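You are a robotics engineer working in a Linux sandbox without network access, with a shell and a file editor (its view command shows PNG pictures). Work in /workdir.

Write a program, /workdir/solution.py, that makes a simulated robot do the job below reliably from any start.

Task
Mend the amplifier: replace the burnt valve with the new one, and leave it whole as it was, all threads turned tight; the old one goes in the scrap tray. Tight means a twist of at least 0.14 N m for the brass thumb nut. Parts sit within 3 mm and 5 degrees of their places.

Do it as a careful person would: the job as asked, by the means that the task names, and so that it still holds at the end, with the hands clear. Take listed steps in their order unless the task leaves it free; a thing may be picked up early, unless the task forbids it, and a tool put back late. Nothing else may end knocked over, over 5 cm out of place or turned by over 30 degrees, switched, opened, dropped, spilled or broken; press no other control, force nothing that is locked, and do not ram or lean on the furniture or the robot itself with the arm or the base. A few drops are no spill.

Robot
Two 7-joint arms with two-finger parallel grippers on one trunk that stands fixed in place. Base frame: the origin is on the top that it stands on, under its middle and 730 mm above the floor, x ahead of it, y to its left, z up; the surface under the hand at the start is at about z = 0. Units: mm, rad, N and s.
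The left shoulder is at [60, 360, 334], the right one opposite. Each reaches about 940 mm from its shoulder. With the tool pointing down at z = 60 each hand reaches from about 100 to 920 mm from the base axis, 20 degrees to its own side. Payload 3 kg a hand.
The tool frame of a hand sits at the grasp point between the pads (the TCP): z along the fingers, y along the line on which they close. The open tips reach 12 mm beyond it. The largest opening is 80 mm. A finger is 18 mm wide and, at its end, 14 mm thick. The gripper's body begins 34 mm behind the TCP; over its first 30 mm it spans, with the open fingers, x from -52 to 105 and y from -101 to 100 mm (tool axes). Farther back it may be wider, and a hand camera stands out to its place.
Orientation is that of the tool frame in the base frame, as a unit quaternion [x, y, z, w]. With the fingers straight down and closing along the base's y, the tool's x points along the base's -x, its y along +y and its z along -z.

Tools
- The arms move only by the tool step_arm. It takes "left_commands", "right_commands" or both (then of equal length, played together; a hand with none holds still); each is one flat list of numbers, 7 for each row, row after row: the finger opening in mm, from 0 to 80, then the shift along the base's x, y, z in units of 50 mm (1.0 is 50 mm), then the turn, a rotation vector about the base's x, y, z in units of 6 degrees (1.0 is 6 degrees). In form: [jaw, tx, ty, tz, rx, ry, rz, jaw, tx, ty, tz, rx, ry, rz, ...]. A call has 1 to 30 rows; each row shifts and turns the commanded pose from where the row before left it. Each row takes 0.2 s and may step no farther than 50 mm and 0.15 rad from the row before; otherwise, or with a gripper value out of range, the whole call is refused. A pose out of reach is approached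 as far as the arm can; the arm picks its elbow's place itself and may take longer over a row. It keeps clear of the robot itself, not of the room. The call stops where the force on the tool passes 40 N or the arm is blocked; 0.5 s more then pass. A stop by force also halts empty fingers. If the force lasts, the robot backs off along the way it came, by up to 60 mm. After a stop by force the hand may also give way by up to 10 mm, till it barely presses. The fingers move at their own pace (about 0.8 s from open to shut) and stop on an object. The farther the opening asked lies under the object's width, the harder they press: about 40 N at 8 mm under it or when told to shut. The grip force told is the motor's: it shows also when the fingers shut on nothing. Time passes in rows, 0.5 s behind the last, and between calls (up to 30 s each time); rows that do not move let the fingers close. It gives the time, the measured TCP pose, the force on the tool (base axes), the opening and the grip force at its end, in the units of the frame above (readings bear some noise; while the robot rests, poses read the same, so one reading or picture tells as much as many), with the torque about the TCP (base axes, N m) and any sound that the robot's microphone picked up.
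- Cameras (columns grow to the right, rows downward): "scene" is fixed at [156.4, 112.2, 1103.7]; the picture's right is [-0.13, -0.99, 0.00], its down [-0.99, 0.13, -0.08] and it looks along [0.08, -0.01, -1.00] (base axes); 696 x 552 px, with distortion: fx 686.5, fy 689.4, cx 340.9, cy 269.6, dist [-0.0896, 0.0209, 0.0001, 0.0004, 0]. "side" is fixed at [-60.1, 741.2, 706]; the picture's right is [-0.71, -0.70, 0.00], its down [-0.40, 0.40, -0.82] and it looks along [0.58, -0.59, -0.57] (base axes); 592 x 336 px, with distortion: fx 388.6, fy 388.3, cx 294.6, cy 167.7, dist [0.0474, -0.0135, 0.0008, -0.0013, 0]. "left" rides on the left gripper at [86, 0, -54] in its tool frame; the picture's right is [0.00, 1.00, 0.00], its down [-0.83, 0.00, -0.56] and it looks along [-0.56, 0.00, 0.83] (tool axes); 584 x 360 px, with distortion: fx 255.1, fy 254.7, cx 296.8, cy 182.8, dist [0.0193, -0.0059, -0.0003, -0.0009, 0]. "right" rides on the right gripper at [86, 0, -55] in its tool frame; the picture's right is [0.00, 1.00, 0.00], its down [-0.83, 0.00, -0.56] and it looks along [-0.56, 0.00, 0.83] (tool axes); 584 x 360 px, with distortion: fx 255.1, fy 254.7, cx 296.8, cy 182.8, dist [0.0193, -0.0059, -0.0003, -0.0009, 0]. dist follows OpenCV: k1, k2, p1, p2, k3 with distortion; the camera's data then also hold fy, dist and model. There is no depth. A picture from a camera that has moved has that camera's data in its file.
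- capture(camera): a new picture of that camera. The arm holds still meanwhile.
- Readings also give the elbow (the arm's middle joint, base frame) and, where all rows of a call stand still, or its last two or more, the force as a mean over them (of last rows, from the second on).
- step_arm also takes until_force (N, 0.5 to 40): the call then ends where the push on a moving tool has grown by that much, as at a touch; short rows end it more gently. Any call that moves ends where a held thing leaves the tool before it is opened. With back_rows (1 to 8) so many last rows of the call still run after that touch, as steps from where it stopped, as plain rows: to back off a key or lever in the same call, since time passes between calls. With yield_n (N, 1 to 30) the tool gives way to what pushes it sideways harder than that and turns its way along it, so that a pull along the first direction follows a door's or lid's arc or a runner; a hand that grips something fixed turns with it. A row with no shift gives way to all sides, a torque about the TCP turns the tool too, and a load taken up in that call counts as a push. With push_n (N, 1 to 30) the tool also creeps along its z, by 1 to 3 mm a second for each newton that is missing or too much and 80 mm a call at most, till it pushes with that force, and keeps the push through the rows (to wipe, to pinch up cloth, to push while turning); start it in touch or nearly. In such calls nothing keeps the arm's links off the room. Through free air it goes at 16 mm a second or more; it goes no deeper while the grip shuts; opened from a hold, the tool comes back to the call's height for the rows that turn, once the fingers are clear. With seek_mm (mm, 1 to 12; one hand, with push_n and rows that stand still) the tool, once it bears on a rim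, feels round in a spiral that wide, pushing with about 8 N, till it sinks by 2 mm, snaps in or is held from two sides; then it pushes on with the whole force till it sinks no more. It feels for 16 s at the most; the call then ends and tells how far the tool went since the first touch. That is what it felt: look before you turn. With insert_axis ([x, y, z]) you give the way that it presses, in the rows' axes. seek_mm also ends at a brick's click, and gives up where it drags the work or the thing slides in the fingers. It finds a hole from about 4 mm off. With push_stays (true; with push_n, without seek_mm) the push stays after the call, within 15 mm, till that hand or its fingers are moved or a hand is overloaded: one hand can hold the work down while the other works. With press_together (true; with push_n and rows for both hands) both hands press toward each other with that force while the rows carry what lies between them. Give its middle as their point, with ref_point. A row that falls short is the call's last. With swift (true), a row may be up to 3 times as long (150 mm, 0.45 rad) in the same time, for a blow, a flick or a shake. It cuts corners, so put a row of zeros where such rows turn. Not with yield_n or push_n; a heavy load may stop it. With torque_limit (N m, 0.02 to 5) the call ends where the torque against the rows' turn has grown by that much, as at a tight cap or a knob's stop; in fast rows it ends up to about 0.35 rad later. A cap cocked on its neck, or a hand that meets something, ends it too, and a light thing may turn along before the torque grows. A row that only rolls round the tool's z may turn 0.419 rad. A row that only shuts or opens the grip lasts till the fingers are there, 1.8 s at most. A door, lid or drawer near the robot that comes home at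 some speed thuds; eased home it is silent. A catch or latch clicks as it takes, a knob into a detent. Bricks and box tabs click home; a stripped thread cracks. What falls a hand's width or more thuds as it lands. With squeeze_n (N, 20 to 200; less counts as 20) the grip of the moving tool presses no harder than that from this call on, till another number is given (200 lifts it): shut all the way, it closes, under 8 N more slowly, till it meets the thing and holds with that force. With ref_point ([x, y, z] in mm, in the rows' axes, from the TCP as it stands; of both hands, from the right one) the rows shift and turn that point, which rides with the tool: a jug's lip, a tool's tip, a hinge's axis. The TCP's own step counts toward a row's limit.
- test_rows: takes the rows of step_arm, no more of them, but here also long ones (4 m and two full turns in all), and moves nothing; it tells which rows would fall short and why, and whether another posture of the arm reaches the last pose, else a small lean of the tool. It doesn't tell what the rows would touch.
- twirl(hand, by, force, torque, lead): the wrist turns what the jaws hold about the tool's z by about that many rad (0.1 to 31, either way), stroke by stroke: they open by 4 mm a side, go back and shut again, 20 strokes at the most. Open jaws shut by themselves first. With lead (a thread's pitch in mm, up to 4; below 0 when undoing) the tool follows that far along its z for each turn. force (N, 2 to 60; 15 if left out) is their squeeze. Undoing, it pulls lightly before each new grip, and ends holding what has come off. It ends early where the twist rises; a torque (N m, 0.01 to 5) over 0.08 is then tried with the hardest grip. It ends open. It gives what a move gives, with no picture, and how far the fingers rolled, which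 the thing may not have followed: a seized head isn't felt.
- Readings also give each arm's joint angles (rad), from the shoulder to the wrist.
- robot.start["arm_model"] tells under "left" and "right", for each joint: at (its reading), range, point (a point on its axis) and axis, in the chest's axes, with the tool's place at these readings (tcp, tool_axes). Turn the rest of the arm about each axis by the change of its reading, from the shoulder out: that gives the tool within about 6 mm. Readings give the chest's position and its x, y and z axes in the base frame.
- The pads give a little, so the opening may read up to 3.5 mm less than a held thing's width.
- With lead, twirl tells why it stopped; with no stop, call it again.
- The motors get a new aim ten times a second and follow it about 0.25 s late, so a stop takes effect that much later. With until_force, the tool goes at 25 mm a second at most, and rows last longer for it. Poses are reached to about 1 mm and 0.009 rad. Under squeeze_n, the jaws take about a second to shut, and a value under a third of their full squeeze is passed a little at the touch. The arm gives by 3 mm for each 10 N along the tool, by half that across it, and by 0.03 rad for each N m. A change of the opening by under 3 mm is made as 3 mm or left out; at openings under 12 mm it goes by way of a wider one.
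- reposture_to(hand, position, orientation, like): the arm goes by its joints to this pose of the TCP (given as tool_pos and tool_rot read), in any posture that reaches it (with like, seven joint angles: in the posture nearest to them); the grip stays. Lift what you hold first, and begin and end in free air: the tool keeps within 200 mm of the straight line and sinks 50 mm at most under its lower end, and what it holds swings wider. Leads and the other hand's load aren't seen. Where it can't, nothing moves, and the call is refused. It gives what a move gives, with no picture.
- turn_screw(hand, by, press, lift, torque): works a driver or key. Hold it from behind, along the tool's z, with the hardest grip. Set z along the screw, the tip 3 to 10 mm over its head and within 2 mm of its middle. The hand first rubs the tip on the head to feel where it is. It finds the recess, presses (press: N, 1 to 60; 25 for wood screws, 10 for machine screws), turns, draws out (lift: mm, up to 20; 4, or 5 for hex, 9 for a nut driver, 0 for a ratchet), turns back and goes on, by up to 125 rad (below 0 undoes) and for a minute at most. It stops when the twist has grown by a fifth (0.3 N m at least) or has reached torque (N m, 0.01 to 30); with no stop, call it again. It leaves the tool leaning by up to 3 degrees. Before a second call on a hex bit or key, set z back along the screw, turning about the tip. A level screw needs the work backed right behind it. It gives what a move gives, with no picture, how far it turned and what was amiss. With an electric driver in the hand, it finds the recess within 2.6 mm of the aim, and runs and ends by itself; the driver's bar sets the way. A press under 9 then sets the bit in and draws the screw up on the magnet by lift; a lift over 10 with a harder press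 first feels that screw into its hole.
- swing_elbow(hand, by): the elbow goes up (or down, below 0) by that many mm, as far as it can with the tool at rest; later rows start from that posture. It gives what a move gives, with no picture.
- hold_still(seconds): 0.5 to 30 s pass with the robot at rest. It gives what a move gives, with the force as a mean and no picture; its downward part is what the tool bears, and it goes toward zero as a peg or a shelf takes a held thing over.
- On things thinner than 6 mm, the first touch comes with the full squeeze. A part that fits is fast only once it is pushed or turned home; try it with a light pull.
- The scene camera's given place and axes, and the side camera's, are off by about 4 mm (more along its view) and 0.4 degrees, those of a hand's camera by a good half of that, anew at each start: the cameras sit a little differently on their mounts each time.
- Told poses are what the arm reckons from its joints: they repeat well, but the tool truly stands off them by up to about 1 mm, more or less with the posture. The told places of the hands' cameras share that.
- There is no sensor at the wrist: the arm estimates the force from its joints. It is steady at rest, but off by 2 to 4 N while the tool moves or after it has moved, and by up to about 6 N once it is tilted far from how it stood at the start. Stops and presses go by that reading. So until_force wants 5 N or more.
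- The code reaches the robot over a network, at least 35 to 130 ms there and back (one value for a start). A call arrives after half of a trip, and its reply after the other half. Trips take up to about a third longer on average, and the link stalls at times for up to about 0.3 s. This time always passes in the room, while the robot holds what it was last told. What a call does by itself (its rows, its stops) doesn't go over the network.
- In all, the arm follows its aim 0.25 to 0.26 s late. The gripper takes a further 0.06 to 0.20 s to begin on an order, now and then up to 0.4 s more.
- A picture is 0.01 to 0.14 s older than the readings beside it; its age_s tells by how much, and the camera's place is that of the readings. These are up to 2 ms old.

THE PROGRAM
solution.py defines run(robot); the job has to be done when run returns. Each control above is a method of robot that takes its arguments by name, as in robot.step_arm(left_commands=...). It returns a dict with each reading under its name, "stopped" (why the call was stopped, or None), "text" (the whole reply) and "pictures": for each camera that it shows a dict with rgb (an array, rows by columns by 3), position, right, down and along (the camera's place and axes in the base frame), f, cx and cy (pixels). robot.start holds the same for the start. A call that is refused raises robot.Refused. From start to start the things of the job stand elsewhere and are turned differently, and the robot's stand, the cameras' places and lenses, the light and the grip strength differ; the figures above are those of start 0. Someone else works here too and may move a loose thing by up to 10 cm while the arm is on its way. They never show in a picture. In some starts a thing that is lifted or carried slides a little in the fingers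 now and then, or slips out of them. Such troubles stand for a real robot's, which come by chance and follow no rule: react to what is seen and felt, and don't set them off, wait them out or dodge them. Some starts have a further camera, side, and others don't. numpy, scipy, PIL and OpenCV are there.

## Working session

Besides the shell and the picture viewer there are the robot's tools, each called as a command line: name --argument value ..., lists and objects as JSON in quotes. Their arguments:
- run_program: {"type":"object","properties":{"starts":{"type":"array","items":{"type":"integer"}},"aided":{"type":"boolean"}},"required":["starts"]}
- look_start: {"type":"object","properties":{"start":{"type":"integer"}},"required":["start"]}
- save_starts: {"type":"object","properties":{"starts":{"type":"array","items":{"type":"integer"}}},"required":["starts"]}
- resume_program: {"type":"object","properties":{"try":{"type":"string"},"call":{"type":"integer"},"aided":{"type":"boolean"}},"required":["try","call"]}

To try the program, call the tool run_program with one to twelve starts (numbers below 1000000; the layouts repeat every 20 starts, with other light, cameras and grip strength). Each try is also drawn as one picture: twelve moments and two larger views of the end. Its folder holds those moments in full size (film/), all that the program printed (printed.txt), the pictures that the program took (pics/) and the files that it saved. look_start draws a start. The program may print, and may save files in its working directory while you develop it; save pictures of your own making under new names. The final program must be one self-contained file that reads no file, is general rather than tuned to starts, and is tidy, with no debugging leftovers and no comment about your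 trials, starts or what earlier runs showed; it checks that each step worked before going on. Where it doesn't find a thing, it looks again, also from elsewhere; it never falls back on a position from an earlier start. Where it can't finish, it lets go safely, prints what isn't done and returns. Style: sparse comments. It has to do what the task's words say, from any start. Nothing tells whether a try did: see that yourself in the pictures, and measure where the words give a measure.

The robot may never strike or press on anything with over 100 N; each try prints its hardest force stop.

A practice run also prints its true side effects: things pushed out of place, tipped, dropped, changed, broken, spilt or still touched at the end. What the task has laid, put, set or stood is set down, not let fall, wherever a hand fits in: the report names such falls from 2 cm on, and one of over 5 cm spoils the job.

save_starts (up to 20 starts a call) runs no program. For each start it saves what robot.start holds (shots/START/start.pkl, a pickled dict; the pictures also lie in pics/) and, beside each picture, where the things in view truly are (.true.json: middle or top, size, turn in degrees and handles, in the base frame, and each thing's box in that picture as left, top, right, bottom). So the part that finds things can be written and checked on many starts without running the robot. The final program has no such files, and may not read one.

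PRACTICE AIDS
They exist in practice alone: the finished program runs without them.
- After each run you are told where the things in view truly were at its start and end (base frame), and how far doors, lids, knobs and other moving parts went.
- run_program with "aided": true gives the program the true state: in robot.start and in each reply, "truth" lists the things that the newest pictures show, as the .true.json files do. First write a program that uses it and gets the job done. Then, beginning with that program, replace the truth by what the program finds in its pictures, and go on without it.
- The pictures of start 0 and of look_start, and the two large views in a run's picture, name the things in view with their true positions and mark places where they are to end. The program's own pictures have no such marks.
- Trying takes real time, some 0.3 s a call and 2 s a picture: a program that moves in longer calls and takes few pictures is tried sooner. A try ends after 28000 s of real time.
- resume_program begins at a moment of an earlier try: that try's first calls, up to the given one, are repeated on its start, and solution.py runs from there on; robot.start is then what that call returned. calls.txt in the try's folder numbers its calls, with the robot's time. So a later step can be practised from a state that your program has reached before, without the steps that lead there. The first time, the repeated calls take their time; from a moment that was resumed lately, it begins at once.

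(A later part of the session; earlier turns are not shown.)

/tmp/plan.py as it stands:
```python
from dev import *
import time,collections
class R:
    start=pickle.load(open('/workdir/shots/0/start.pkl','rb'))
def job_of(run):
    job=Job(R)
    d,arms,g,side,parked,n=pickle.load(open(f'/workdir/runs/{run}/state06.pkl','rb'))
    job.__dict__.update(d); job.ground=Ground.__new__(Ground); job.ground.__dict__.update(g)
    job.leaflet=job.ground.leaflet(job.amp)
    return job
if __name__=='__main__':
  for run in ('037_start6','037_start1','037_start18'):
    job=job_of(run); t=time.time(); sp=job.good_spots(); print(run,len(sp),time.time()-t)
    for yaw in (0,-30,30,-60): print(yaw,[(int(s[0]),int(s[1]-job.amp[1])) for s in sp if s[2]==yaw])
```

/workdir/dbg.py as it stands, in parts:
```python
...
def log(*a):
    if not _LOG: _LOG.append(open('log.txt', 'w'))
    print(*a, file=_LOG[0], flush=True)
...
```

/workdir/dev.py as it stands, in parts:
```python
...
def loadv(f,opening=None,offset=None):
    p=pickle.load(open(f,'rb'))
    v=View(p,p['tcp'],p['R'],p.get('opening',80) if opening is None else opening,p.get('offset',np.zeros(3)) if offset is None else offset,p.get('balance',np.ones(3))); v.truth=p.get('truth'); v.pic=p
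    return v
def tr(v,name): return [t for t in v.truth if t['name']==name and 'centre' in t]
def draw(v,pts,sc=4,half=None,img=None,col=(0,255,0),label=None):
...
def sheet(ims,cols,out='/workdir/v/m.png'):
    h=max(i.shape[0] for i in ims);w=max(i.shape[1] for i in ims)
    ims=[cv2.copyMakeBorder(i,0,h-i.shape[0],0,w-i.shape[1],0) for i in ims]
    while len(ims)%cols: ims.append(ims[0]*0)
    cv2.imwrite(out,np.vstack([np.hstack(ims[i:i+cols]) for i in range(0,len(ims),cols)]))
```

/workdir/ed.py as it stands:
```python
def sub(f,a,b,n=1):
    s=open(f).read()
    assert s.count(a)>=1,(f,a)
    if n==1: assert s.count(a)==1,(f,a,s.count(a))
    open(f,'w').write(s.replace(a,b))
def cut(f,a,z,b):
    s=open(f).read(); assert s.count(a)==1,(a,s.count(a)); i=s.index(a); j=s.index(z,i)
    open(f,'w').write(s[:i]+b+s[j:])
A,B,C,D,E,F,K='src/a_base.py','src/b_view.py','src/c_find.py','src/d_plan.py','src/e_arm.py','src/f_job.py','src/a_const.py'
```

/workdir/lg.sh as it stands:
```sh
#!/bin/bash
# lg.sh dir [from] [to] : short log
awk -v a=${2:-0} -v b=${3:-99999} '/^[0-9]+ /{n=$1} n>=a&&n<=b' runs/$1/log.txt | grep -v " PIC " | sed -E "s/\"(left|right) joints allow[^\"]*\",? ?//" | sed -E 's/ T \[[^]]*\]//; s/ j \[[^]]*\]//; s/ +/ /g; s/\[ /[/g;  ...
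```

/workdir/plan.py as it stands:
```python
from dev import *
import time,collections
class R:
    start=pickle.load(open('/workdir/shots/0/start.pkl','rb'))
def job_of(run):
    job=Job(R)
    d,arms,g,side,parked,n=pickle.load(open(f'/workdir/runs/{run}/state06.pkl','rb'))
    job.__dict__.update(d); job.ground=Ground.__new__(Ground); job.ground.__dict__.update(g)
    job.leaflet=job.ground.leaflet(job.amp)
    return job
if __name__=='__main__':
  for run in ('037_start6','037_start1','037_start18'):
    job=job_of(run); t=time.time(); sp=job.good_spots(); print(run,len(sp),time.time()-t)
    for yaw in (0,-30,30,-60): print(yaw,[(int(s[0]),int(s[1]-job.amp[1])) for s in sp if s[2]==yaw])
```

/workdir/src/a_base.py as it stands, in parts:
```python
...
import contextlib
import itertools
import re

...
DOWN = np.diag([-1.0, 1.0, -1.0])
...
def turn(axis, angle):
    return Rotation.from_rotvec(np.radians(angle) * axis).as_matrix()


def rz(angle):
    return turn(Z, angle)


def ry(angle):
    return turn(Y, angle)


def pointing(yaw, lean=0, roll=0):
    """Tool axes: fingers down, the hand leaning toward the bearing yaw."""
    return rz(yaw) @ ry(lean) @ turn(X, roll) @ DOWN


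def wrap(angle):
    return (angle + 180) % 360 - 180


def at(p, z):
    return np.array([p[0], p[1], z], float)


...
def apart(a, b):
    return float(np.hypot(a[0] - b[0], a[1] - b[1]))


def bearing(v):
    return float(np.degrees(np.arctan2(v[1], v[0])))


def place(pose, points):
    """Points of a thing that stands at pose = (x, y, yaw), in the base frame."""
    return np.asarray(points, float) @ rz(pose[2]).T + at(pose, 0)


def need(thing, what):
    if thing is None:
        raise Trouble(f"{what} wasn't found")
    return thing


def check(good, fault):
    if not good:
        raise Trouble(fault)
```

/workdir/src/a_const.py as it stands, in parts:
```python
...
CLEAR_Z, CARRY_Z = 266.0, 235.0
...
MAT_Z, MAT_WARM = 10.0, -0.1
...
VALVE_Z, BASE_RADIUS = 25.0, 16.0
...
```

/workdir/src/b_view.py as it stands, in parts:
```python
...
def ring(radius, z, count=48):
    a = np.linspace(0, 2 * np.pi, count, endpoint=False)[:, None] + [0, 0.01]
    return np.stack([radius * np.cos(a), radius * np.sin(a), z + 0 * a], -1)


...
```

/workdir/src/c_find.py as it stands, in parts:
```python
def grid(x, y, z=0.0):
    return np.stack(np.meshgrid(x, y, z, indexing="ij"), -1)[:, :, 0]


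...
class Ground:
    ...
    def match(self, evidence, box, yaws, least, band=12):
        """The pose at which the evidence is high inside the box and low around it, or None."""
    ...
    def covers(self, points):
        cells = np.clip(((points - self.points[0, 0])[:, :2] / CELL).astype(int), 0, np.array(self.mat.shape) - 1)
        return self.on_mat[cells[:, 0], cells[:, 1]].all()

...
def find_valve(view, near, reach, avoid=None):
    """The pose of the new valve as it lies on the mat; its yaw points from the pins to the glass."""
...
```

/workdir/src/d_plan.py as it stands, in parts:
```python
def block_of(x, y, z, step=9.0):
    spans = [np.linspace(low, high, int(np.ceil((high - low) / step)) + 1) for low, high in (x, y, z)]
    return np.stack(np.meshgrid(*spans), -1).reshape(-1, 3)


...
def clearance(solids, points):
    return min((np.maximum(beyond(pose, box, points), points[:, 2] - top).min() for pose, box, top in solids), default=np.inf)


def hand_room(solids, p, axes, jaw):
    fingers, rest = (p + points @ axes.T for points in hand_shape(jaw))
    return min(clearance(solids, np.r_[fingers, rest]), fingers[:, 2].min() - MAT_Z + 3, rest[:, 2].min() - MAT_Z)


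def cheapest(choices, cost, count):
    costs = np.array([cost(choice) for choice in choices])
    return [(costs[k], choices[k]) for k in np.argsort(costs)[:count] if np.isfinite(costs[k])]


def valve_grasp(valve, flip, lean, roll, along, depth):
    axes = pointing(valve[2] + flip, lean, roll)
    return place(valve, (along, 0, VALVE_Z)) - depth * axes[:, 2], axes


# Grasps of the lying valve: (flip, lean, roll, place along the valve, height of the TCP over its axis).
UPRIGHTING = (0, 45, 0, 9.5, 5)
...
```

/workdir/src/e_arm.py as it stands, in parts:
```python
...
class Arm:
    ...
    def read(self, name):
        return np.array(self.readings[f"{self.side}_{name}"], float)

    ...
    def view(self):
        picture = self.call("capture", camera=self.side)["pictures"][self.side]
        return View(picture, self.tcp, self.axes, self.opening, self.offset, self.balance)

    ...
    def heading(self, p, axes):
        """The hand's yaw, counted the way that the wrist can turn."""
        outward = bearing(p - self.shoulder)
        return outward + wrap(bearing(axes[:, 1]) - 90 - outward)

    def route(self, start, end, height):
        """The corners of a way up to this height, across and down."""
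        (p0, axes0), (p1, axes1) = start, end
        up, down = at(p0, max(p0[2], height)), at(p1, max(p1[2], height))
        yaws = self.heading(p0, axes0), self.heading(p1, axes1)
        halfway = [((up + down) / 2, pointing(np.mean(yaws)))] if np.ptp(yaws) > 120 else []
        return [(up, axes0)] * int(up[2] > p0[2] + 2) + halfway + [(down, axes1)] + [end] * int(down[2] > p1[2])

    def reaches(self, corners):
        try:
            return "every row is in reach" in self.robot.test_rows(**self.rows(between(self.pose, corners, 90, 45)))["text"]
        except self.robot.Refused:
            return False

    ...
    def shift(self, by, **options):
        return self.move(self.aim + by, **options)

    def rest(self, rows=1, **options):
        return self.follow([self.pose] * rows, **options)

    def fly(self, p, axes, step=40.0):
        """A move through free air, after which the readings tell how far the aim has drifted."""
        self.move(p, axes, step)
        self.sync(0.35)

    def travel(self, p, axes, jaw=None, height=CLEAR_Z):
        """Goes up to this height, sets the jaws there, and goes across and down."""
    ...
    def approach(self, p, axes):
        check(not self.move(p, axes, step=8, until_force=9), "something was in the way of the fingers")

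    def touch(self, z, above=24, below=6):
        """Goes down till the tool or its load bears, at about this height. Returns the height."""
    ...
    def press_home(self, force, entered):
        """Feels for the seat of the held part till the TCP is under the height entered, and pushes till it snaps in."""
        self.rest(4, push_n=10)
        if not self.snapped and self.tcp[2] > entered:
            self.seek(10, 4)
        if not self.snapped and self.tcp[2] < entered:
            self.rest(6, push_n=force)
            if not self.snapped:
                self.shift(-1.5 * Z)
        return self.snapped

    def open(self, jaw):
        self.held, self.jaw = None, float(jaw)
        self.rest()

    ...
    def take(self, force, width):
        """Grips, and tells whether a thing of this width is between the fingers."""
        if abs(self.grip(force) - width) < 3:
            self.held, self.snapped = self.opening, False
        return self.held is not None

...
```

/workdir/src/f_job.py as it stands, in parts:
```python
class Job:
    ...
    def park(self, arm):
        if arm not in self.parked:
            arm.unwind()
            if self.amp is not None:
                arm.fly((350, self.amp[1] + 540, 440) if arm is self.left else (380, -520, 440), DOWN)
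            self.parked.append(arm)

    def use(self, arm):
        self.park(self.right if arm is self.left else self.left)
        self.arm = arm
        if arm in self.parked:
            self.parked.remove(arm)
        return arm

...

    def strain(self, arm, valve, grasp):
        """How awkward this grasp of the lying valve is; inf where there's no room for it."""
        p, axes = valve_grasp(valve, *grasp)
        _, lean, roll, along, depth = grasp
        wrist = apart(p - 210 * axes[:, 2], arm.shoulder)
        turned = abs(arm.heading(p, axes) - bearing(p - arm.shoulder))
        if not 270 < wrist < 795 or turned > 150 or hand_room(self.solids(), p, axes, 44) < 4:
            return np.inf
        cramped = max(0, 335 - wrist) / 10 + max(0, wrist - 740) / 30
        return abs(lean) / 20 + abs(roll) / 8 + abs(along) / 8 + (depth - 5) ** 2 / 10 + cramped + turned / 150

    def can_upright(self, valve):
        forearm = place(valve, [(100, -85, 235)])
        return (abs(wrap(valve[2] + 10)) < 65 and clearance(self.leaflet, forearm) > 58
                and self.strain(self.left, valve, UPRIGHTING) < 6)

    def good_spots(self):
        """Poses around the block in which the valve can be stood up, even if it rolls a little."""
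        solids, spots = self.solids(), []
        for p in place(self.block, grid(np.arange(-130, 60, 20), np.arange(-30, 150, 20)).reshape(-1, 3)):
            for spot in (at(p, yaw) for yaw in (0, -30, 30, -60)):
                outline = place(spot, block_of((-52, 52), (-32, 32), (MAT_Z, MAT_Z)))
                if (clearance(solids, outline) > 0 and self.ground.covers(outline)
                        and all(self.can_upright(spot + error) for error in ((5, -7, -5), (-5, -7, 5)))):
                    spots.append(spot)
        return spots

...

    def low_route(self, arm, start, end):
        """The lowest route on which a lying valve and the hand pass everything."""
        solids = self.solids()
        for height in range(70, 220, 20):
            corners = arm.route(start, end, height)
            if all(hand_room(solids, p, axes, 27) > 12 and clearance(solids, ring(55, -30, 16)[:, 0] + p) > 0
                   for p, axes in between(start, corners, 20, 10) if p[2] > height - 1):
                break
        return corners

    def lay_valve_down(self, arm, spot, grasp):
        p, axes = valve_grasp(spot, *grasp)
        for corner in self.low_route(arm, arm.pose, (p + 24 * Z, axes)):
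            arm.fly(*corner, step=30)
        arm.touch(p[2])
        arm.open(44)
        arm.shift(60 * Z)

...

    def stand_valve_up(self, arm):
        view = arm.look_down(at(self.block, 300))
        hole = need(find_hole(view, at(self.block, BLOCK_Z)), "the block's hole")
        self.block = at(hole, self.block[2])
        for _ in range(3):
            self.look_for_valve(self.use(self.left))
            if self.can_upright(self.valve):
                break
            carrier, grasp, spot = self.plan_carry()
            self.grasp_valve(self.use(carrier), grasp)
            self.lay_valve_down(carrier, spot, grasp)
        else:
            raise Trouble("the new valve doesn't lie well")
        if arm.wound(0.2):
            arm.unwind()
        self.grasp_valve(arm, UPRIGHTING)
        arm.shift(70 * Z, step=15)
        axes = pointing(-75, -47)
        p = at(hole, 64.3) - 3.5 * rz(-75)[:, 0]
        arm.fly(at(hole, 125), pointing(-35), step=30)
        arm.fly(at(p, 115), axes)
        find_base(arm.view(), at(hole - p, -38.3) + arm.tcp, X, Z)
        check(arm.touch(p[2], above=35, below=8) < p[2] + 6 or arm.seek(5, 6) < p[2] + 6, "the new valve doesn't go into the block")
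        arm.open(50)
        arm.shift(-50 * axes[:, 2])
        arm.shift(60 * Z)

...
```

View /workdir/runs/044_start25/film.png

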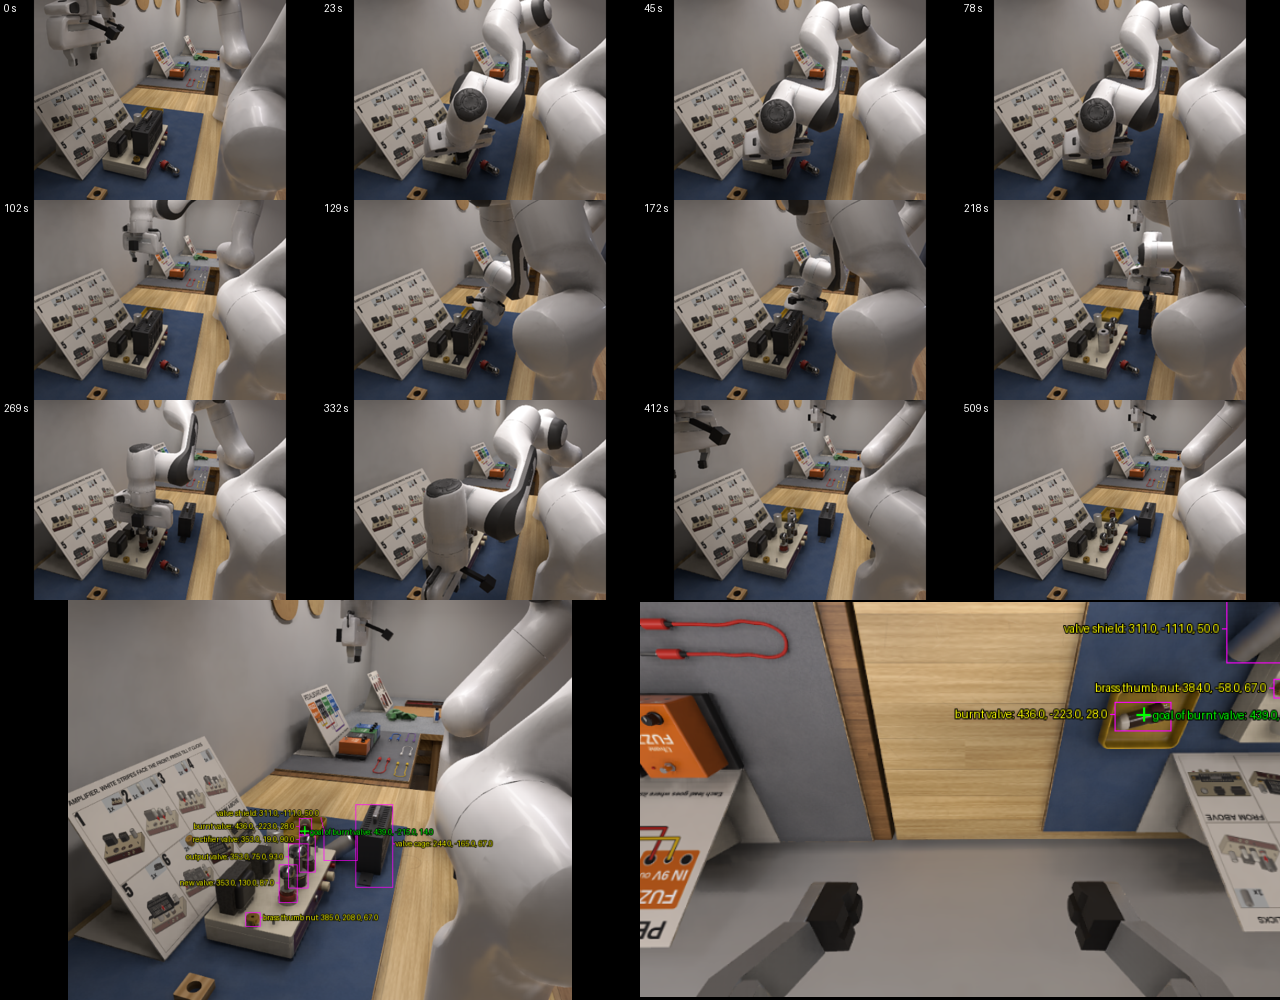

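```bash
cd /workdir && cat > moved.py <<'E'
import re,glob,sys,ast
import numpy as np
for f in sorted(glob.glob('runs/0*/log.txt')):
    if int(f[5:8])<int(sys.argv[1]): continue
    last={}; n=0; held=False; since={}
    for l in open(f):
        m=re.match(r'(\d+) ([\d.]+) ([lr]) (\S*) .* op ([\d.]+) ([\d.]+)',l)
        if m:
            n=int(m.group(1)); w=m.group(4)
            if float(m.group(6))>10:
                for k in since: since[k].add(w)
        if l.startswith('   TRUTH'):
            for k,c,y,t in ast.literal_eval(l[9:].strip()):
                if k in last and np.hypot(c[0]-last[k][0][0],c[1]-last[k][0][1])>12:
                    key={'valve cage':'cage','valve shield':'shield','burnt valve':'tray|burnt','new valve':'valve_up|plug|lay_valve|grasp_valve|in_block'}.get(k,'nut' if 'nut' in k else 'zzz')
                    if not any(re.search(key,s) for s in since[k]): print(f[5:-8],n,k,last[k],'->',(c,y,t))
                last[k]=(c,y,t); since[k]=set()
E
python moved.py 29; W=200 ./lg.sh 044_start22 280 303; W=200 ./lg.sh 044_start103 312 330;  W=200 ./lg.sh 044_start104 0 9999 | grep -B8 -A4 -i "force passed\|40 N\|force on the tool pa\|force limit" | head -40
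```

```text
032_start0 262 new valve ([389.0, 397.0, 25.0], -123.0, 92) -> ([417.0, 442.0, 25.0], -130.0, 92)
037_start12 244 new valve ([328.0, 355.0, 25.0], 2.0, 92) -> ([272.0, 339.0, 25.0], -2.0, 92)
037_start2 249 new valve ([437.0, 415.0, 25.0], -1.0, 92) -> ([397.0, 369.0, 25.0], -36.0, 92)
037_start8 282 leaflet ([604.0, 25.0, 143.0], -90.0, 0) -> ([615.0, 20.0, 143.0], -92.0, 0)
041_start25 232 new valve ([337.0, 354.0, 25.0], -1.0, 92) -> ([316.0, 289.0, 24.0], 153.0, 94)
041_start25 238 new valve ([316.0, 289.0, 24.0], 153.0, 94) -> ([313.0, 277.0, 24.0], 151.0, 93)
041_start27 219 new valve ([386.0, 324.0, 25.0], -87.0, 92) -> ([337.0, 379.0, 24.0], -161.0, 93)
041_start27 225 new valve ([337.0, 379.0, 24.0], -161.0, 93) -> ([324.0, 404.0, 25.0], -68.0, 92)
041_start33 230 new valve ([315.0, 356.0, 25.0], -2.0, 92) -> ([363.0, 409.0, 25.0], 74.0, 91)
042_start27 2 new valve ([323.0, 404.0, 82.0], 109.0, 76) -> ([430.0, 323.0, 104.0], 144.0, 30)
042_start27 4 new valve ([430.0, 323.0, 104.0], 144.0, 30) -> ([431.0, 311.0, 104.0], 104.0, 17)
044_start100 310 valve shield ([402.0, -60.0, 48.0], -90.0, 0) -> ([374.0, -59.0, 49.0], -90.0, 2)
044_start104 255 new valve ([437.0, 414.0, 25.0], -1.0, 92) -> ([363.0, 435.0, 24.0], -100.0, 93)
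044_start104 261 new valve ([363.0, 435.0, 24.0], -100.0, 93) -> ([343.0, 441.0, 24.0], -100.0, 93)
044_start25 286 valve shield ([402.0, -109.0, 48.0], -90.0, 0) -> ([358.0, -110.0, 48.0], -91.0, 1)
044_start25 291 valve shield ([358.0, -110.0, 48.0], -91.0, 1) -> ([311.0, -111.0, 50.0], -92.0, 49)
044_start39 200 new valve ([341.0, 285.0, 25.0], 145.0, 92) -> ([327.0, 363.0, 24.0], 88.0, 94)
 TRUTH [('new valve', [353.0, 131.0, 88.0], -90.0, 1)]
 = fit_chassis [352.11 74.84 -0.2] <- ['[354.47 72.83 -0.33]']
281 411.2 r put_on_shield/travel/fly at [401.3 -109.7 266.3] F [-0.5 0.9 1.8] op 60.1 0.0 
282 412.2 r put_on_shield/travel/fly at [402.1 -110.3 196.4] F [0.1 2. 2.9] op 60.1 0.1 
 = find_shield [401.49 -107.89 86.] <- ['[402. -110. 86.]']
284 413.3 r put_on_shield/travel/fly at [402.5 -110. 126.2] F [-1. 0.6 2.3] op 60.1 0.1 
 = find_shield [401.05 -107.96 86.] <- ['[402. -110. 86.]']
286 414.1 r attempt/put_on_shield/fly at [401.7 -109.6 105.4] F [-0.7 0.6 1.1] op 60.1 0.1 
287 416.0 r attempt/put_on_shield/approach {'until_force': 9} at [401.8 -110. 71.8] F [-1.2 0.4 1.8] op 60.1 0.1 
288 417.6 r put_on_shield/take/grip {'squeeze_n': 30} at [401.7 -110. 71.7] F [-1.2 0.4 2.1] op 39.3 30.2 
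289 418.9 r put_on_shield/travel/fly at [402.1 -109.8 177.8] F [-1. -0.8 -0.8] op 15.5 0.0 ['stop 4 : the held thing left the tool; the commanded pose is now the measured one']
!!! TROUBLE ('a part slipped out of the hand',) ['attempt', 'put_on_shield', 'travel', 'fly']
290 419.9 r attempt/recover/open at [402.1 -109.8 177.8] F [-1.2 -1.1 -1.4] op 32.5 0.1 
291 420.9 r attempt/recover at [401.6 -110.3 237.8] F [1.3 0.2 2.1] op 32.5 0.1 
292 421.6 r look_down/travel/fly at [402. -109.9 266.5] F [-0.3 0.8 1.6] op 32.5 0.2 
293 424.9 r look_down/travel/fly at [433. 74.9 336.] F [-1.5 -0.5 1.3] op 79.7 0.0 
 TRUTH [('valve shield', [395.0, -109.0, 48.0], -90.0, 0)]
 = fit_chassis [351.46 74.05 -0.26] <- ['[352.11 74.84 -0.2]']
295 428.1 r put_on_shield/travel/fly at [401.4 -109.7 265.9] F [0.1 1. 1.9] op 60.3 0.0 
296 429.1 r put_on_shield/travel/fly at [401.6 -109.8 196.1] F [0.7 1.4 1.2] op 60.3 0.1 
 = find_shield [394.8 -107.53 86.] <- ['[402. -110. 86.]']
298 430.1 r put_on_shield/travel/fly at [395.6 -107.3 125.8] F [-0.7 -1.1 1.7] op 60.3 0.1 
 = find_shield [394.68 -107.7 86.] <- ['[394.8 -107.53 86.]']
300 430.9 r attempt/put_on_shield/fly at [394.9 -107.6 106.4] F [1.2 -0.6 0.6] op 60.3 0.0 
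301 432.9 r attempt/put_on_shield/approach {'until_force': 9} at [395.3 -107.3 72.3] F [-2.3 0.2 1.5] op 60.3 0.1 
302 434.4 r put_on_shield/take/grip {'squeeze_n': 30} at [395.4 -107.4 72.2] F [-2.2 0.5 1.7] op 39.3 29.5 
303 436.2 r put_on_shield/travel/fly at [394.4 -107.5 236.] F [0. 1.5 2.4] op 39.3 29.9 
312 483.3 l attempt/put_on_cage/open at [353.1 23.1 170.2] F [-0.4 1.6 -0.2] op 39.8 0.0 
313 484.3 l attempt/put_on_cage at [352.8 23.1 220.7] F [0.6 -0.2 -1.2] op 39.8 0.0 
STATE 9 call 313
314 485.3 l look_at_end/travel/fly at [352.7 23.4 266.1] F [0.5 0.7 -1.3] op 39.8 0.2 
315 487.4 l look_at_end/travel/fly at [353.4 -100.9 266.1] F [1.6 1.5 -0.2] op 31.9 0.0 
316 488.3 l look_at_end/travel/fly at [352.5 -100.5 229.9] F [1.7 1.2 1.2] op 31.9 0.2 
 TRUTH [('valve cage', [352.0, 25.0, 117.0], -90.0, 0)]
 = fit_chassis [353.51 24.78 -0.27] <- ['[352.7 23.3 -0.11]']
 = find_nut None <- ['[352.8 -99.25 80.]']
 = find_nut [382.34 -107.4 74.] <- ['[383.5 -109. 74.]']
318 489.8 l put_on_nut/close_in_on_nut/fly at [382.1 -107.8 119.] F [1.9 1.2 1.5] op 27.7 0.0 
 = find_nut [382.44 -108.65 74.] <- ['[382.34 -107.4 74.]']
320 490.8 l put_on_nut/close_in_on_nut/fly at [382.6 -108.7 95.5] F [2.1 0.1 0.8] op 27.7 0.1 
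 = find_nut [382.39 -108.99 74.] <- ['[382.44 -108.65 74.]']
322 491.7 l put_on_nut/close_in_on_nut/fly at [382.7 -108.5 93.8] F [2.1 0.5 0.8] op 27.7 0.1 
323 493.4 l put_on_nut/close_in_on_nut/approach {'until_force': 9} at [382.9 -108.9 79.4] F [2.4 1.6 3.9] op 27.7 0.1 ['stop 3 : the force on the tool changed by as much as was asked; the commanded po
!!! TROUBLE ('something was in the way of the fingers',) ['attempt', 'put_on_nut', 'close_in_on_nut', 'approach', 'check']
324 494.4 l attempt/recover/open at [383.3 -108.9 79.7] F [3.6 1.3 2.9] op 35.6 0.0 
325 495.4 l attempt/recover at [382.9 -109.2 139.3] F [2.1 0.7 0.4] op 35.8 0.1 
326 496.7 l look_at_end/travel/fly at [382.2 -108.6 265.9] F [0.9 -0.3 0.] op 35.8 0.2 
327 498.0 l look_at_end/travel/fly at [352.4 -101. 266.1] F [2.7 0.7 1.5] op 31.9 0.2 
328 498.9 l look_at_end/travel/fly at [352. -101.4 230.4] F [1.3 -0.2 0.8] op 31.9 0.0 
 = fit_chassis [353.6 24.64 -0.27] <- ['[352.7 23.3 -0.11]']
 = find_nut None <- ['[352.89 -99.39 80.]']
 = find_nut [382.43 -107.43 74.] <- ['[383.5 -109. 74.]']
330 500.4 l put_on_nut/close_in_on_nut/fly at [382.2 -107.5 119.] F [0.5 0.6 0.7] op 27.7 0.1 
310 453.2 l plug_valve_in/g/touch at [353.5 130.9 153.8] F [-0.1 0.8 0.] op 26.6 36.5 
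311 455.5 l plug_valve_in/g/touch {'until_force': 5.5} at [353.3 130.9 125.1] F [0.1 -1.7 0.6] op 26.6 37.2 ['stop 8 : the force on the tool changed by as much as was asked; the commanded pose now li'
312 456.3 l plug_valve_in/g/touch at [353.9 131. 123.9] F [-0.5 -1.3 3.4] op 26.6 36.9 
313 457.4 l plug_valve_in/g/touch {'until_force': 5.5} at [353.6 131.2 121.8] F [-0.4 -1. -1.1] op 26.6 37.2 ['stop 3 : the force on the tool changed by as much as was asked; the commanded pose now li
314 458.2 l plug_valve_in/g/touch at [353.6 131.1 121.1] F [-0.9 -0.7 1.5] op 26.6 36.7 
315 459.0 l plug_valve_in/g/touch at [353.4 131.2 121.4] F [1.2 -1.1 -3.8] op 26.6 37.1 
 = touch 121.4 <- []
316 460.4 l fit_new_valve/plug_valve_in/press_home {'push_n': 10} at [354. 130.9 118.2] F [-1.5 0.9 5.9] op 26.6 36.7 
317 461.7 l fit_new_valve/plug_valve_in/press_home {'push_n': 30} at [355.5 129.5 113.8] F [-1.2 0.6 4.3] op 26.8 37.2 ['heard: snap', 'stop 4 : the force on the tool passed its limit at 49 N (the rea
318 463.1 l fit_new_valve/plug_valve_in/open at [355.4 129.5 113.7] F [0.7 -1.1 0.7] op 39.8 0.1 
319 464.2 l attempt/fit_new_valve/plug_valve_in at [355.5 130. 174.] F [-0.2 -0.8 0.9] op 39.8 0.1 
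STATE 7 call 319
320 465.4 l unwind/travel/fly at [354.9 129.3 265.6] F [0. 0.3 -0.2] op 39.8 0.1 
```

```bash
cd /workdir && ls runs/044_start25/*.pkl | tail -28 | tr '\n' ' ' && python - <<'E'
from dev import *
ims=[]
for f in ['044_start25/p0282*','044_start25/p0292*','044_start25/p0295*','044_start100/p0319*']:
    g=glob.glob('runs/'+f)
    if not g: print('none',f); continue
    v=loadv(g[0]); ims.append(np.clip(v.rgb[...,::-1],0,255).astype(np.uint8))
sheet(ims,2)
E
```

```text
runs/044_start25/p0257_l_look_at_block.pkl runs/044_start25/p0266_l_plug_valve_in.pkl runs/044_start25/p0282_r_look_down.pkl runs/044_start25/p0285_r_put_on_shield.pkl runs/044_start25/p0287_r_put_on_shield.pkl runs/044_start25/p0292_r_look_down.pkl runs/044_start25/p0295_r_put_on_shield.pkl runs/044_start25/p0297_r_put_on_shield.pkl runs/044_start25/p0302_r_look_down.pkl runs/044_start25/p0305_r_put_on_shield.pkl runs/044_start25/p0310_r_look_down.pkl runs/044_start25/p0313_r_put_on_shield.pkl runs/044_start25/p0318_r_look_down.pkl runs/044_start25/p0321_r_put_on_shield.pkl runs/044_start25/p0326_r_look_down.pkl runs/044_start25/p0329_r_put_on_shield.pkl runs/044_start25/p0334_r_look_down.pkl runs/044_start25/p0337_r_put_on_shield.pkl runs/044_start25/p0342_r_look_down.pkl runs/044_start25/p0345_r_put_on_shield.pkl runs/044_start25/state00.pkl runs/044_start25/state01.pkl runs/044_start25/state02.pkl runs/044_start25/state03.pkl runs/044_start25/state04.pkl runs/044_start25/state05.pkl runs/044_start25/state06.pkl runs/044_start25/state07.pkl 
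```

View /workdir/v/m.png

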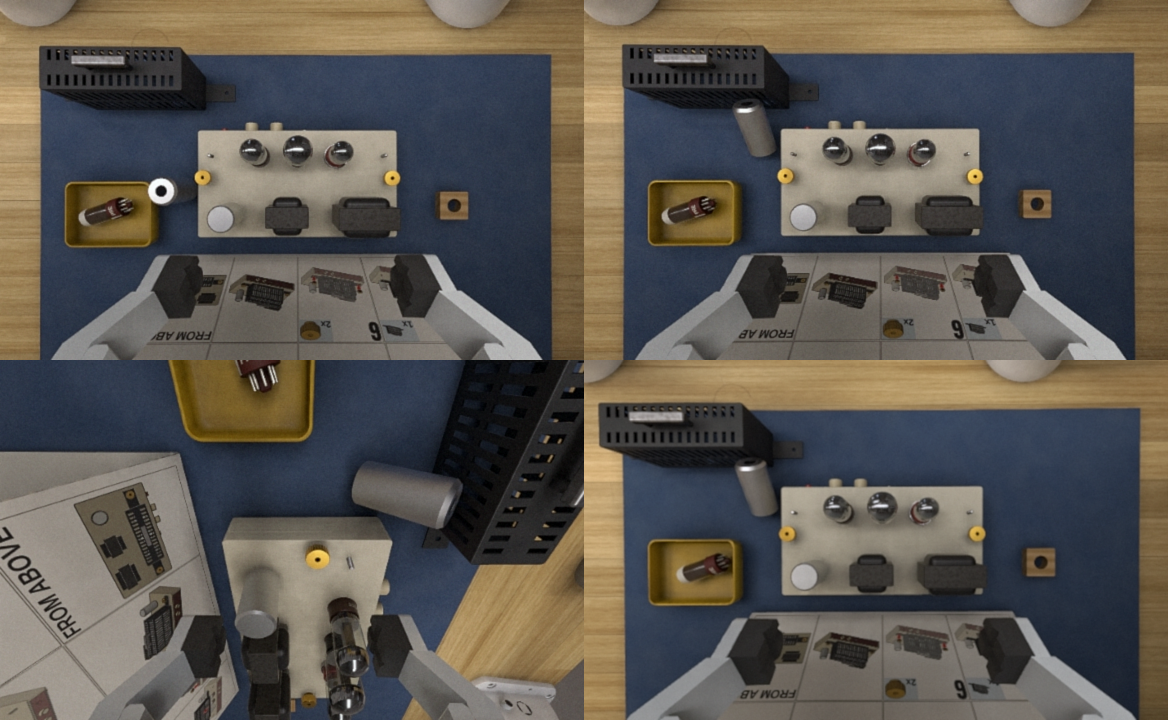

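```bash
cd /workdir && cp -r src src_044 && python - <<'E'
from ed import *
sub(A,'''def pointing(yaw, lean=0, roll=0):
    """Tool axes: fingers down, the hand leaning toward the bearing yaw."""
    return rz(yaw) @ ry(lean) @ turn(X, roll) @ DOWN
''','''def pointing(yaw, lean=0):
    """Tool axes: fingers down, the hand leaning toward the bearing yaw."""
    return rz(yaw) @ ry(lean) @ DOWN
''')
sub(A,"import itertools\n","import itertools\n")
cut(D,"def valve_grasp(","# Grasps of",'''class Rod:
    """A round part: the middle of its axis, the bearing and the rise of its top end, and the opening that suits it."""

    def __init__(self, middle, yaw, rise, jaw):
        self.middle, self.frame, self.jaw = middle, rz(yaw) @ ry(-rise), jaw

    def grasp(self, flip, lean, along, depth, roll=0):
        axes = self.frame @ turn(X, roll) @ pointing(flip, lean)
        return self.middle + along * self.frame[:, 0] - depth * axes[:, 2], axes


def lying_valve(pose):
    return Rod(at(pose, VALVE_Z), pose[2], 0, 44)


''')
s=open(D).read(); s=s[:s.index("# Grasps of")]+'''# Grasps of a rod: (flip, lean toward its top end, place along it, distance of the TCP from its axis, roll about it).
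ROLLS = (0, 12, -12, 22, -22)
UPRIGHTING = (0, 45, 9.5, 5, 0)
RAISING = list(itertools.product((0,), (45, 60), (8, 17), (5, 9), ROLLS))
CARRYING = list(itertools.product((0, 180), (0, 20, -20, 38, -38), (8, 17, -18), (5, 9, 12.5), ROLLS))
'''
open(D,'w').write(s)
cut(F,"    def strain(self, arm, valve, grasp):","    def can_upright",'''    def strain(self, arm, rod, grasp):
        """How awkward this grasp of the rod is; inf where there's no room for it."""
        p, axes = rod.grasp(*grasp)
        lean, roll = np.abs(np.degrees(np.arcsin(np.clip(axes[2, :2], -1, 1))))
        along, depth = grasp[2:4]
        wrist = apart(p - 210 * axes[:, 2], arm.shoulder)
        turned = abs(arm.heading(p, axes) - bearing(p - arm.shoulder))
        if not 270 < wrist < 795 or turned > 150 or hand_room(self.solids(), p, axes, rod.jaw) < 4:
            return np.inf
        cramped = max(0, 335 - wrist) / 10 + max(0, wrist - 740) / 30
        return lean / 20 + roll / 8 + abs(along) / 8 + (depth - 5) ** 2 / 10 + cramped + turned / 150

''')
sub(F,"self.strain(self.left, valve, UPRIGHTING) < 6","self.strain(self.left, lying_valve(valve), UPRIGHTING) < 6")
cut(F,"    def good_spots(self):","    def low_route(",'''    def has_room(self, spot):
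        outline = place(spot, block_of((-52, 52), (-32, 32), (MAT_Z, MAT_Z)))
        return clearance(self.solids(), outline) > 0 and self.ground.covers(outline)

    def good_spots(self):
        """Poses around the block in which the valve can be stood up, even if it rolls a little, as (cost, rod)."""
        points, best = grid(np.arange(-130, 60, 20), np.arange(-30, 150, 20)).reshape(-1, 3), place(self.block, (10, 95, 0))
        spots = [at(p, yaw) for p in place(self.block, points) for yaw in (0, -30, 30, -60)]
        return [(apart(spot, best) / 80 + abs(spot[2]) / 40, lying_valve(spot)) for spot in spots
                if self.has_room(spot) and all(self.can_upright(spot + error) for error in ((5, -7, -5), (-5, -7, 5)))]

    def plan_carry(self, rod, grasps, ends):
        """An arm, its grasp of the rod and its pose with the rod at one of the ends, which are (cost, rod); or None."""
        self.park(self.left)
        self.park(self.right)

        def cost(way):
            return self.strain(way[0], rod, way[1]) + 1.5 * self.carries.count((way[0], way[1][0]))

        plans = [(first + second, arm, grasp, end.grasp(*grasp[:4]))
                 for first, (arm, grasp) in cheapest(list(itertools.product((self.left, self.right), grasps)), cost, 40)
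                 for second, (_, end) in cheapest(ends, lambda end: end[0] + self.strain(arm, end[1], grasp[:4]) / 2, 21)[::5]]
        for _, arm, grasp, end in sorted(plans, key=lambda plan: plan[0]):
            start = rod.grasp(*grasp)
            if arm.reaches(arm.route(arm.pose, start, CLEAR_Z) + self.low_route(arm, start, end)):
                self.carries.append((arm, grasp[0]))
                return arm, grasp, end
        return None

''')
cut(F,"    def lay_valve_down(","    def stand_valve_up(",'''    def set_rod_down(self, arm, p, axes):
        for corner in self.low_route(arm, arm.pose, (p + 24 * Z, axes)):
            arm.fly(*corner, step=30)
        arm.touch(p[2])
        arm.open(arm.opening + 17)
        arm.shift(60 * Z)

    def grasp_valve(self, arm, grasp):
        for height in (100, 35):
            p, axes = lying_valve(self.valve).grasp(*grasp)
            arm.travel(p + height * Z, axes, 44, 0 if height < 100 else CLEAR_Z)
            seen = need(find_valve(arm.view(), self.valve, 10), "the new valve")
            check(apart(seen, self.valve) < 10 and abs(wrap(seen[2] - self.valve[2])) < 14, "the new valve has moved")
            if grasp == UPRIGHTING or arm is self.right:
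                self.valve = seen
        pose = lying_valve(self.valve).grasp(*grasp)
        arm.approach(*pose)
        self.put_down = lambda arm: self.set_rod_down(arm, *pose)
        check(arm.take(30, 26.5 if grasp[2] > 0 else 29.5), "the fingers missed the new valve")

''')
sub(F,'''            carrier, grasp, spot = self.plan_carry()
            self.grasp_valve(self.use(carrier), grasp)
            self.lay_valve_down(carrier, spot, grasp)
''','''            plan = self.plan_carry(lying_valve(self.valve), CARRYING, self.good_spots())
            carrier, grasp, end = need(plan, "a way to take the new valve")
            self.grasp_valve(self.use(carrier), grasp)
            self.set_rod_down(carrier, *end)
''')
sub(E,'''            self.rest(6, push_n=force)
            if not self.snapped:
                self.shift(-1.5 * Z)
''','''            for share in (0.6, 0.8, 1):
                if not self.snapped:
                    self.rest(4, push_n=share * force)
            if not self.snapped:
                self.shift(-1.5 * Z)
''')
E
cat > mc.py <<'E'
from plan import *
rng=np.random.default_rng(0)
def surf(rod,r=20,h=38):
    a=np.linspace(0,2*np.pi,16,endpoint=False)
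    return np.array([rod.middle+rod.frame@(t,r*np.cos(b),r*np.sin(b)) for t in np.linspace(-h,h,9) for b in a])
def fall(job,spot,yaw,d):
    solids=[(p,b,104 if t==125 else t) for p,b,t in job.solids()]
    u=rz(yaw)[:,0]
    for k in np.linspace(0,d,8):
        if clearance(solids,surf(Rod(at(spot+k*u,48),0,90,54)))<3: return None
    if not job.ground.covers(at(spot+d*u,0)[None]+ring(20,0,8)[:,0]): return None
    pivot=at(spot+(d+20)*u,10); last=None
    for rise in range(90,-1,-3):
        fr=rz(yaw)@ry(-rise); rod=Rod(pivot+fr@(38,0,20),yaw,rise,54)
        if clearance(solids,surf(rod))<0: break
        last=(rod,rise)
    return last
if __name__=='__main__':
  for run in ('044_start25','044_start100','044_start103'):
    job=job_of(run); job.shield=None; y0=job.amp[1]
    for spot in ((402,y0-185),(440,y0-185),(620,y0-325),(590,y0-325)):
        out=[]
        for yaw in range(0,360,15):
            for d in (55,67,80):
                f=fall(job,at(spot,0),yaw,d)
                if f is None: continue
                rod,rise=f
                if rise>66: out.append((yaw,d,rise,'up')); continue
                r=cheapest(RAISING,lambda g: job.strain(job.right,rod,g),1); c=cheapest(CARRYING,lambda g: min(job.strain(job.right,rod,g),job.strain(job.left,rod,g)),1)
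                out.append((yaw,d,rise,'R' if r else 'C%.0f'%c[0][0] if c else 'none'))
        print(run,np.round(spot),collections.Counter(o[3][0] for o in out),[o for o in out if o[3]!='R'][:14])
E
python mc.py
```

```text
044_start25 [ 402. -111.] Counter({'R': 6, 'C': 6, 'u': 2, 'n': 2}) [(0, 80, 78, 'up'), (15, 55, 45, 'none'), (165, 55, 66, 'none'), (180, 55, 45, 'C5'), (180, 80, 69, 'up'), (195, 55, 42, 'C4'), (195, 67, 54, 'C3'), (210, 55, 27, 'C8'), (210, 67, 42, 'C4'), (210, 80, 54, 'C5')]
044_start25 [ 440. -111.] Counter({'n': 4, 'C': 3}) [(165, 55, 63, 'none'), (180, 55, 0, 'none'), (180, 67, 0, 'none'), (180, 80, 27, 'none'), (195, 55, 0, 'C3'), (195, 67, 0, 'C4'), (195, 80, 21, 'C5')]
044_start25 [ 620. -251.] Counter({'C': 24, 'R': 10, 'u': 8, 'n': 7}) [(0, 55, 0, 'C1'), (15, 55, 0, 'C12'), (30, 55, 0, 'none'), (30, 67, 0, 'none'), (45, 55, 33, 'C8'), (45, 67, 48, 'C7'), (45, 80, 57, 'C8'), (60, 55, 57, 'C5'), (60, 67, 66, 'C4'), (60, 80, 75, 'up'), (75, 55, 63, 'C4'), (75, 67, 75, 'up'), (75, 80, 84, 'up'), (90, 55, 66, 'C3')]
044_start25 [ 590. -251.] Counter({'C': 22, 'R': 22, 'u': 8, 'n': 7}) [(0, 55, 0, 'C1'), (0, 67, 0, 'C1'), (0, 80, 0, 'C1'), (15, 55, 0, 'C12'), (15, 67, 0, 'C12'), (15, 80, 0, 'none'), (30, 55, 0, 'none'), (30, 67, 0, 'none'), (30, 80, 0, 'none'), (45, 55, 33, 'C8'), (45, 67, 48, 'C6'), (45, 80, 57, 'C8'), (60, 55, 57, 'C4'), (60, 67, 66, 'C4')]
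044_start100 [402. -61.] Counter({'C': 7, 'R': 5, 'u': 2, 'n': 2}) [(0, 80, 81, 'up'), (15, 55, 48, 'none'), (165, 55, 66, 'none'), (180, 55, 45, 'C5'), (180, 67, 57, 'C3'), (180, 80, 69, 'up'), (195, 55, 42, 'C4'), (195, 67, 54, 'C3'), (210, 55, 27, 'C8'), (210, 67, 42, 'C4'), (210, 80, 54, 'C4')]
044_start100 [440. -61.] Counter({'n': 4, 'C': 3}) [(165, 55, 63, 'none'), (180, 55, 0, 'none'), (180, 67, 0, 'none'), (180, 80, 27, 'none'), (195, 55, 0, 'C3'), (195, 67, 0, 'C4'), (195, 80, 21, 'C5')]
044_start100 [ 620. -201.] Counter({'R': 24, 'C': 20, 'u': 8, 'n': 5}) [(0, 55, 0, 'C1'), (15, 55, 0, 'C7'), (30, 55, 0, 'none'), (45, 55, 24, 'none'), (45, 67, 36, 'C7'), (45, 80, 51, 'C8'), (60, 55, 48, 'C5'), (60, 67, 60, 'C5'), (60, 80, 69, 'up'), (75, 55, 60, 'C3'), (75, 67, 69, 'up'), (75, 80, 78, 'up'), (90, 55, 63, 'C3'), (90, 67, 72, 'up')]
044_start100 [ 590. -201.] Counter({'R': 27, 'C': 23, 'u': 9, 'n': 7}) [(0, 55, 0, 'C1'), (0, 67, 0, 'C1'), (0, 80, 0, 'C1'), (15, 55, 0, 'C7'), (15, 67, 0, 'C10'), (15, 80, 0, 'C12'), (30, 55, 0, 'none'), (30, 67, 0, 'none'), (30, 80, 0, 'none'), (45, 55, 24, 'none'), (45, 67, 36, 'C7'), (45, 80, 51, 'C8'), (60, 55, 48, 'C5'), (60, 67, 60, 'C4')]
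044_start103 [ 402. -161.] Counter({'C': 7, 'R': 4, 'u': 2, 'n': 2}) [(0, 80, 81, 'up'), (15, 55, 48, 'none'), (165, 55, 66, 'none'), (180, 55, 45, 'C8'), (180, 67, 57, 'C3'), (180, 80, 69, 'up'), (195, 55, 42, 'C4'), (195, 67, 54, 'C3'), (210, 55, 24, 'C7'), (210, 67, 42, 'C4'), (210, 80, 54, 'C4')]
044_start103 [ 440. -161.] Counter({'n': 4, 'C': 3}) [(165, 55, 63, 'none'), (180, 55, 0, 'none'), (180, 67, 0, 'none'), (180, 80, 27, 'none'), (195, 55, 0, 'C3'), (195, 67, 0, 'C4'), (195, 80, 21, 'C5')]
044_start103 [ 620. -301.] Counter({'u': 11, 'C': 9, 'n': 5, 'R': 5}) [(15, 55, 0, 'none'), (30, 55, 27, 'none'), (45, 55, 63, 'C8'), (45, 67, 72, 'up'), (45, 80, 81, 'up'), (60, 55, 75, 'up'), (60, 67, 84, 'up'), (75, 55, 81, 'up'), (90, 55, 84, 'up'), (105, 55, 81, 'up'), (120, 55, 75, 'up'), (120, 67, 84, 'up'), (135, 55, 63, 'C7'), (135, 67, 72, 'up')]
044_start103 [ 590. -301.] Counter({'u': 13, 'R': 10, 'n': 8, 'C': 7}) [(0, 55, 0, 'C5'), (15, 55, 0, 'none'), (15, 67, 0, 'none'), (15, 80, 0, 'none'), (30, 55, 27, 'none'), (30, 67, 42, 'none'), (30, 80, 54, 'none'), (45, 55, 63, 'C6'), (45, 67, 72, 'up'), (45, 80, 81, 'up'), (60, 55, 75, 'up'), (60, 67, 84, 'up'), (75, 55, 81, 'up'), (90, 55, 84, 'up')]
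```

```bash
cd /workdir && python - <<'E'
from dev import *
ims=[]
for f in ['044_start25/p0292*','044_start25/p0295*','044_start100/p0319*','044_start100/p0322*']:
    g=glob.glob('runs/'+f)
    if not g: print('none',f); continue
    v=loadv(g[0]); t=tr(v,'valve shield')[0]; print(t)
    mat=np.median(v.grey[v.warm<-0.2]); print('mat',mat)
    steel=np.clip((0.2-np.abs(v.warm-0.03))/0.1,0,1)*np.clip((v.grey/mat-0.7)/0.3,0,1)
    c=np.array(t['centre'])
    ims.append(draw(v,[c],sc=3,half=70)); ims.append(draw(v,[c],sc=3,half=70,img=steel*255)); ims.append(draw(v,[c],sc=3,half=70,img=128+v.warm*400))
sheet(ims,3)
E
```

```text
{'name': 'valve shield', 'centre': [311.0, -111.0, 50.0], 'size': [40.0, 40.0, 76.0], 'yaw': -92.0, 'tilt': 49, 'foot_top_z': [10.0, 91.0]}
mat 67.716965
{'name': 'valve shield', 'centre': [311.0, -111.0, 50.0], 'size': [40.0, 40.0, 76.0], 'yaw': -92.0, 'tilt': 49, 'foot_top_z': [10.0, 91.0]}
mat 62.928837
{'name': 'valve shield', 'centre': [313.0, -58.0, 49.0], 'size': [40.0, 40.0, 76.0], 'yaw': -91.0, 'tilt': 51, 'foot_top_z': [10.0, 89.0]}
mat 65.51593
{'name': 'valve shield', 'centre': [313.0, -58.0, 49.0], 'size': [40.0, 40.0, 76.0], 'yaw': -91.0, 'tilt': 51, 'foot_top_z': [10.0, 89.0]}
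mat 57.199482
```

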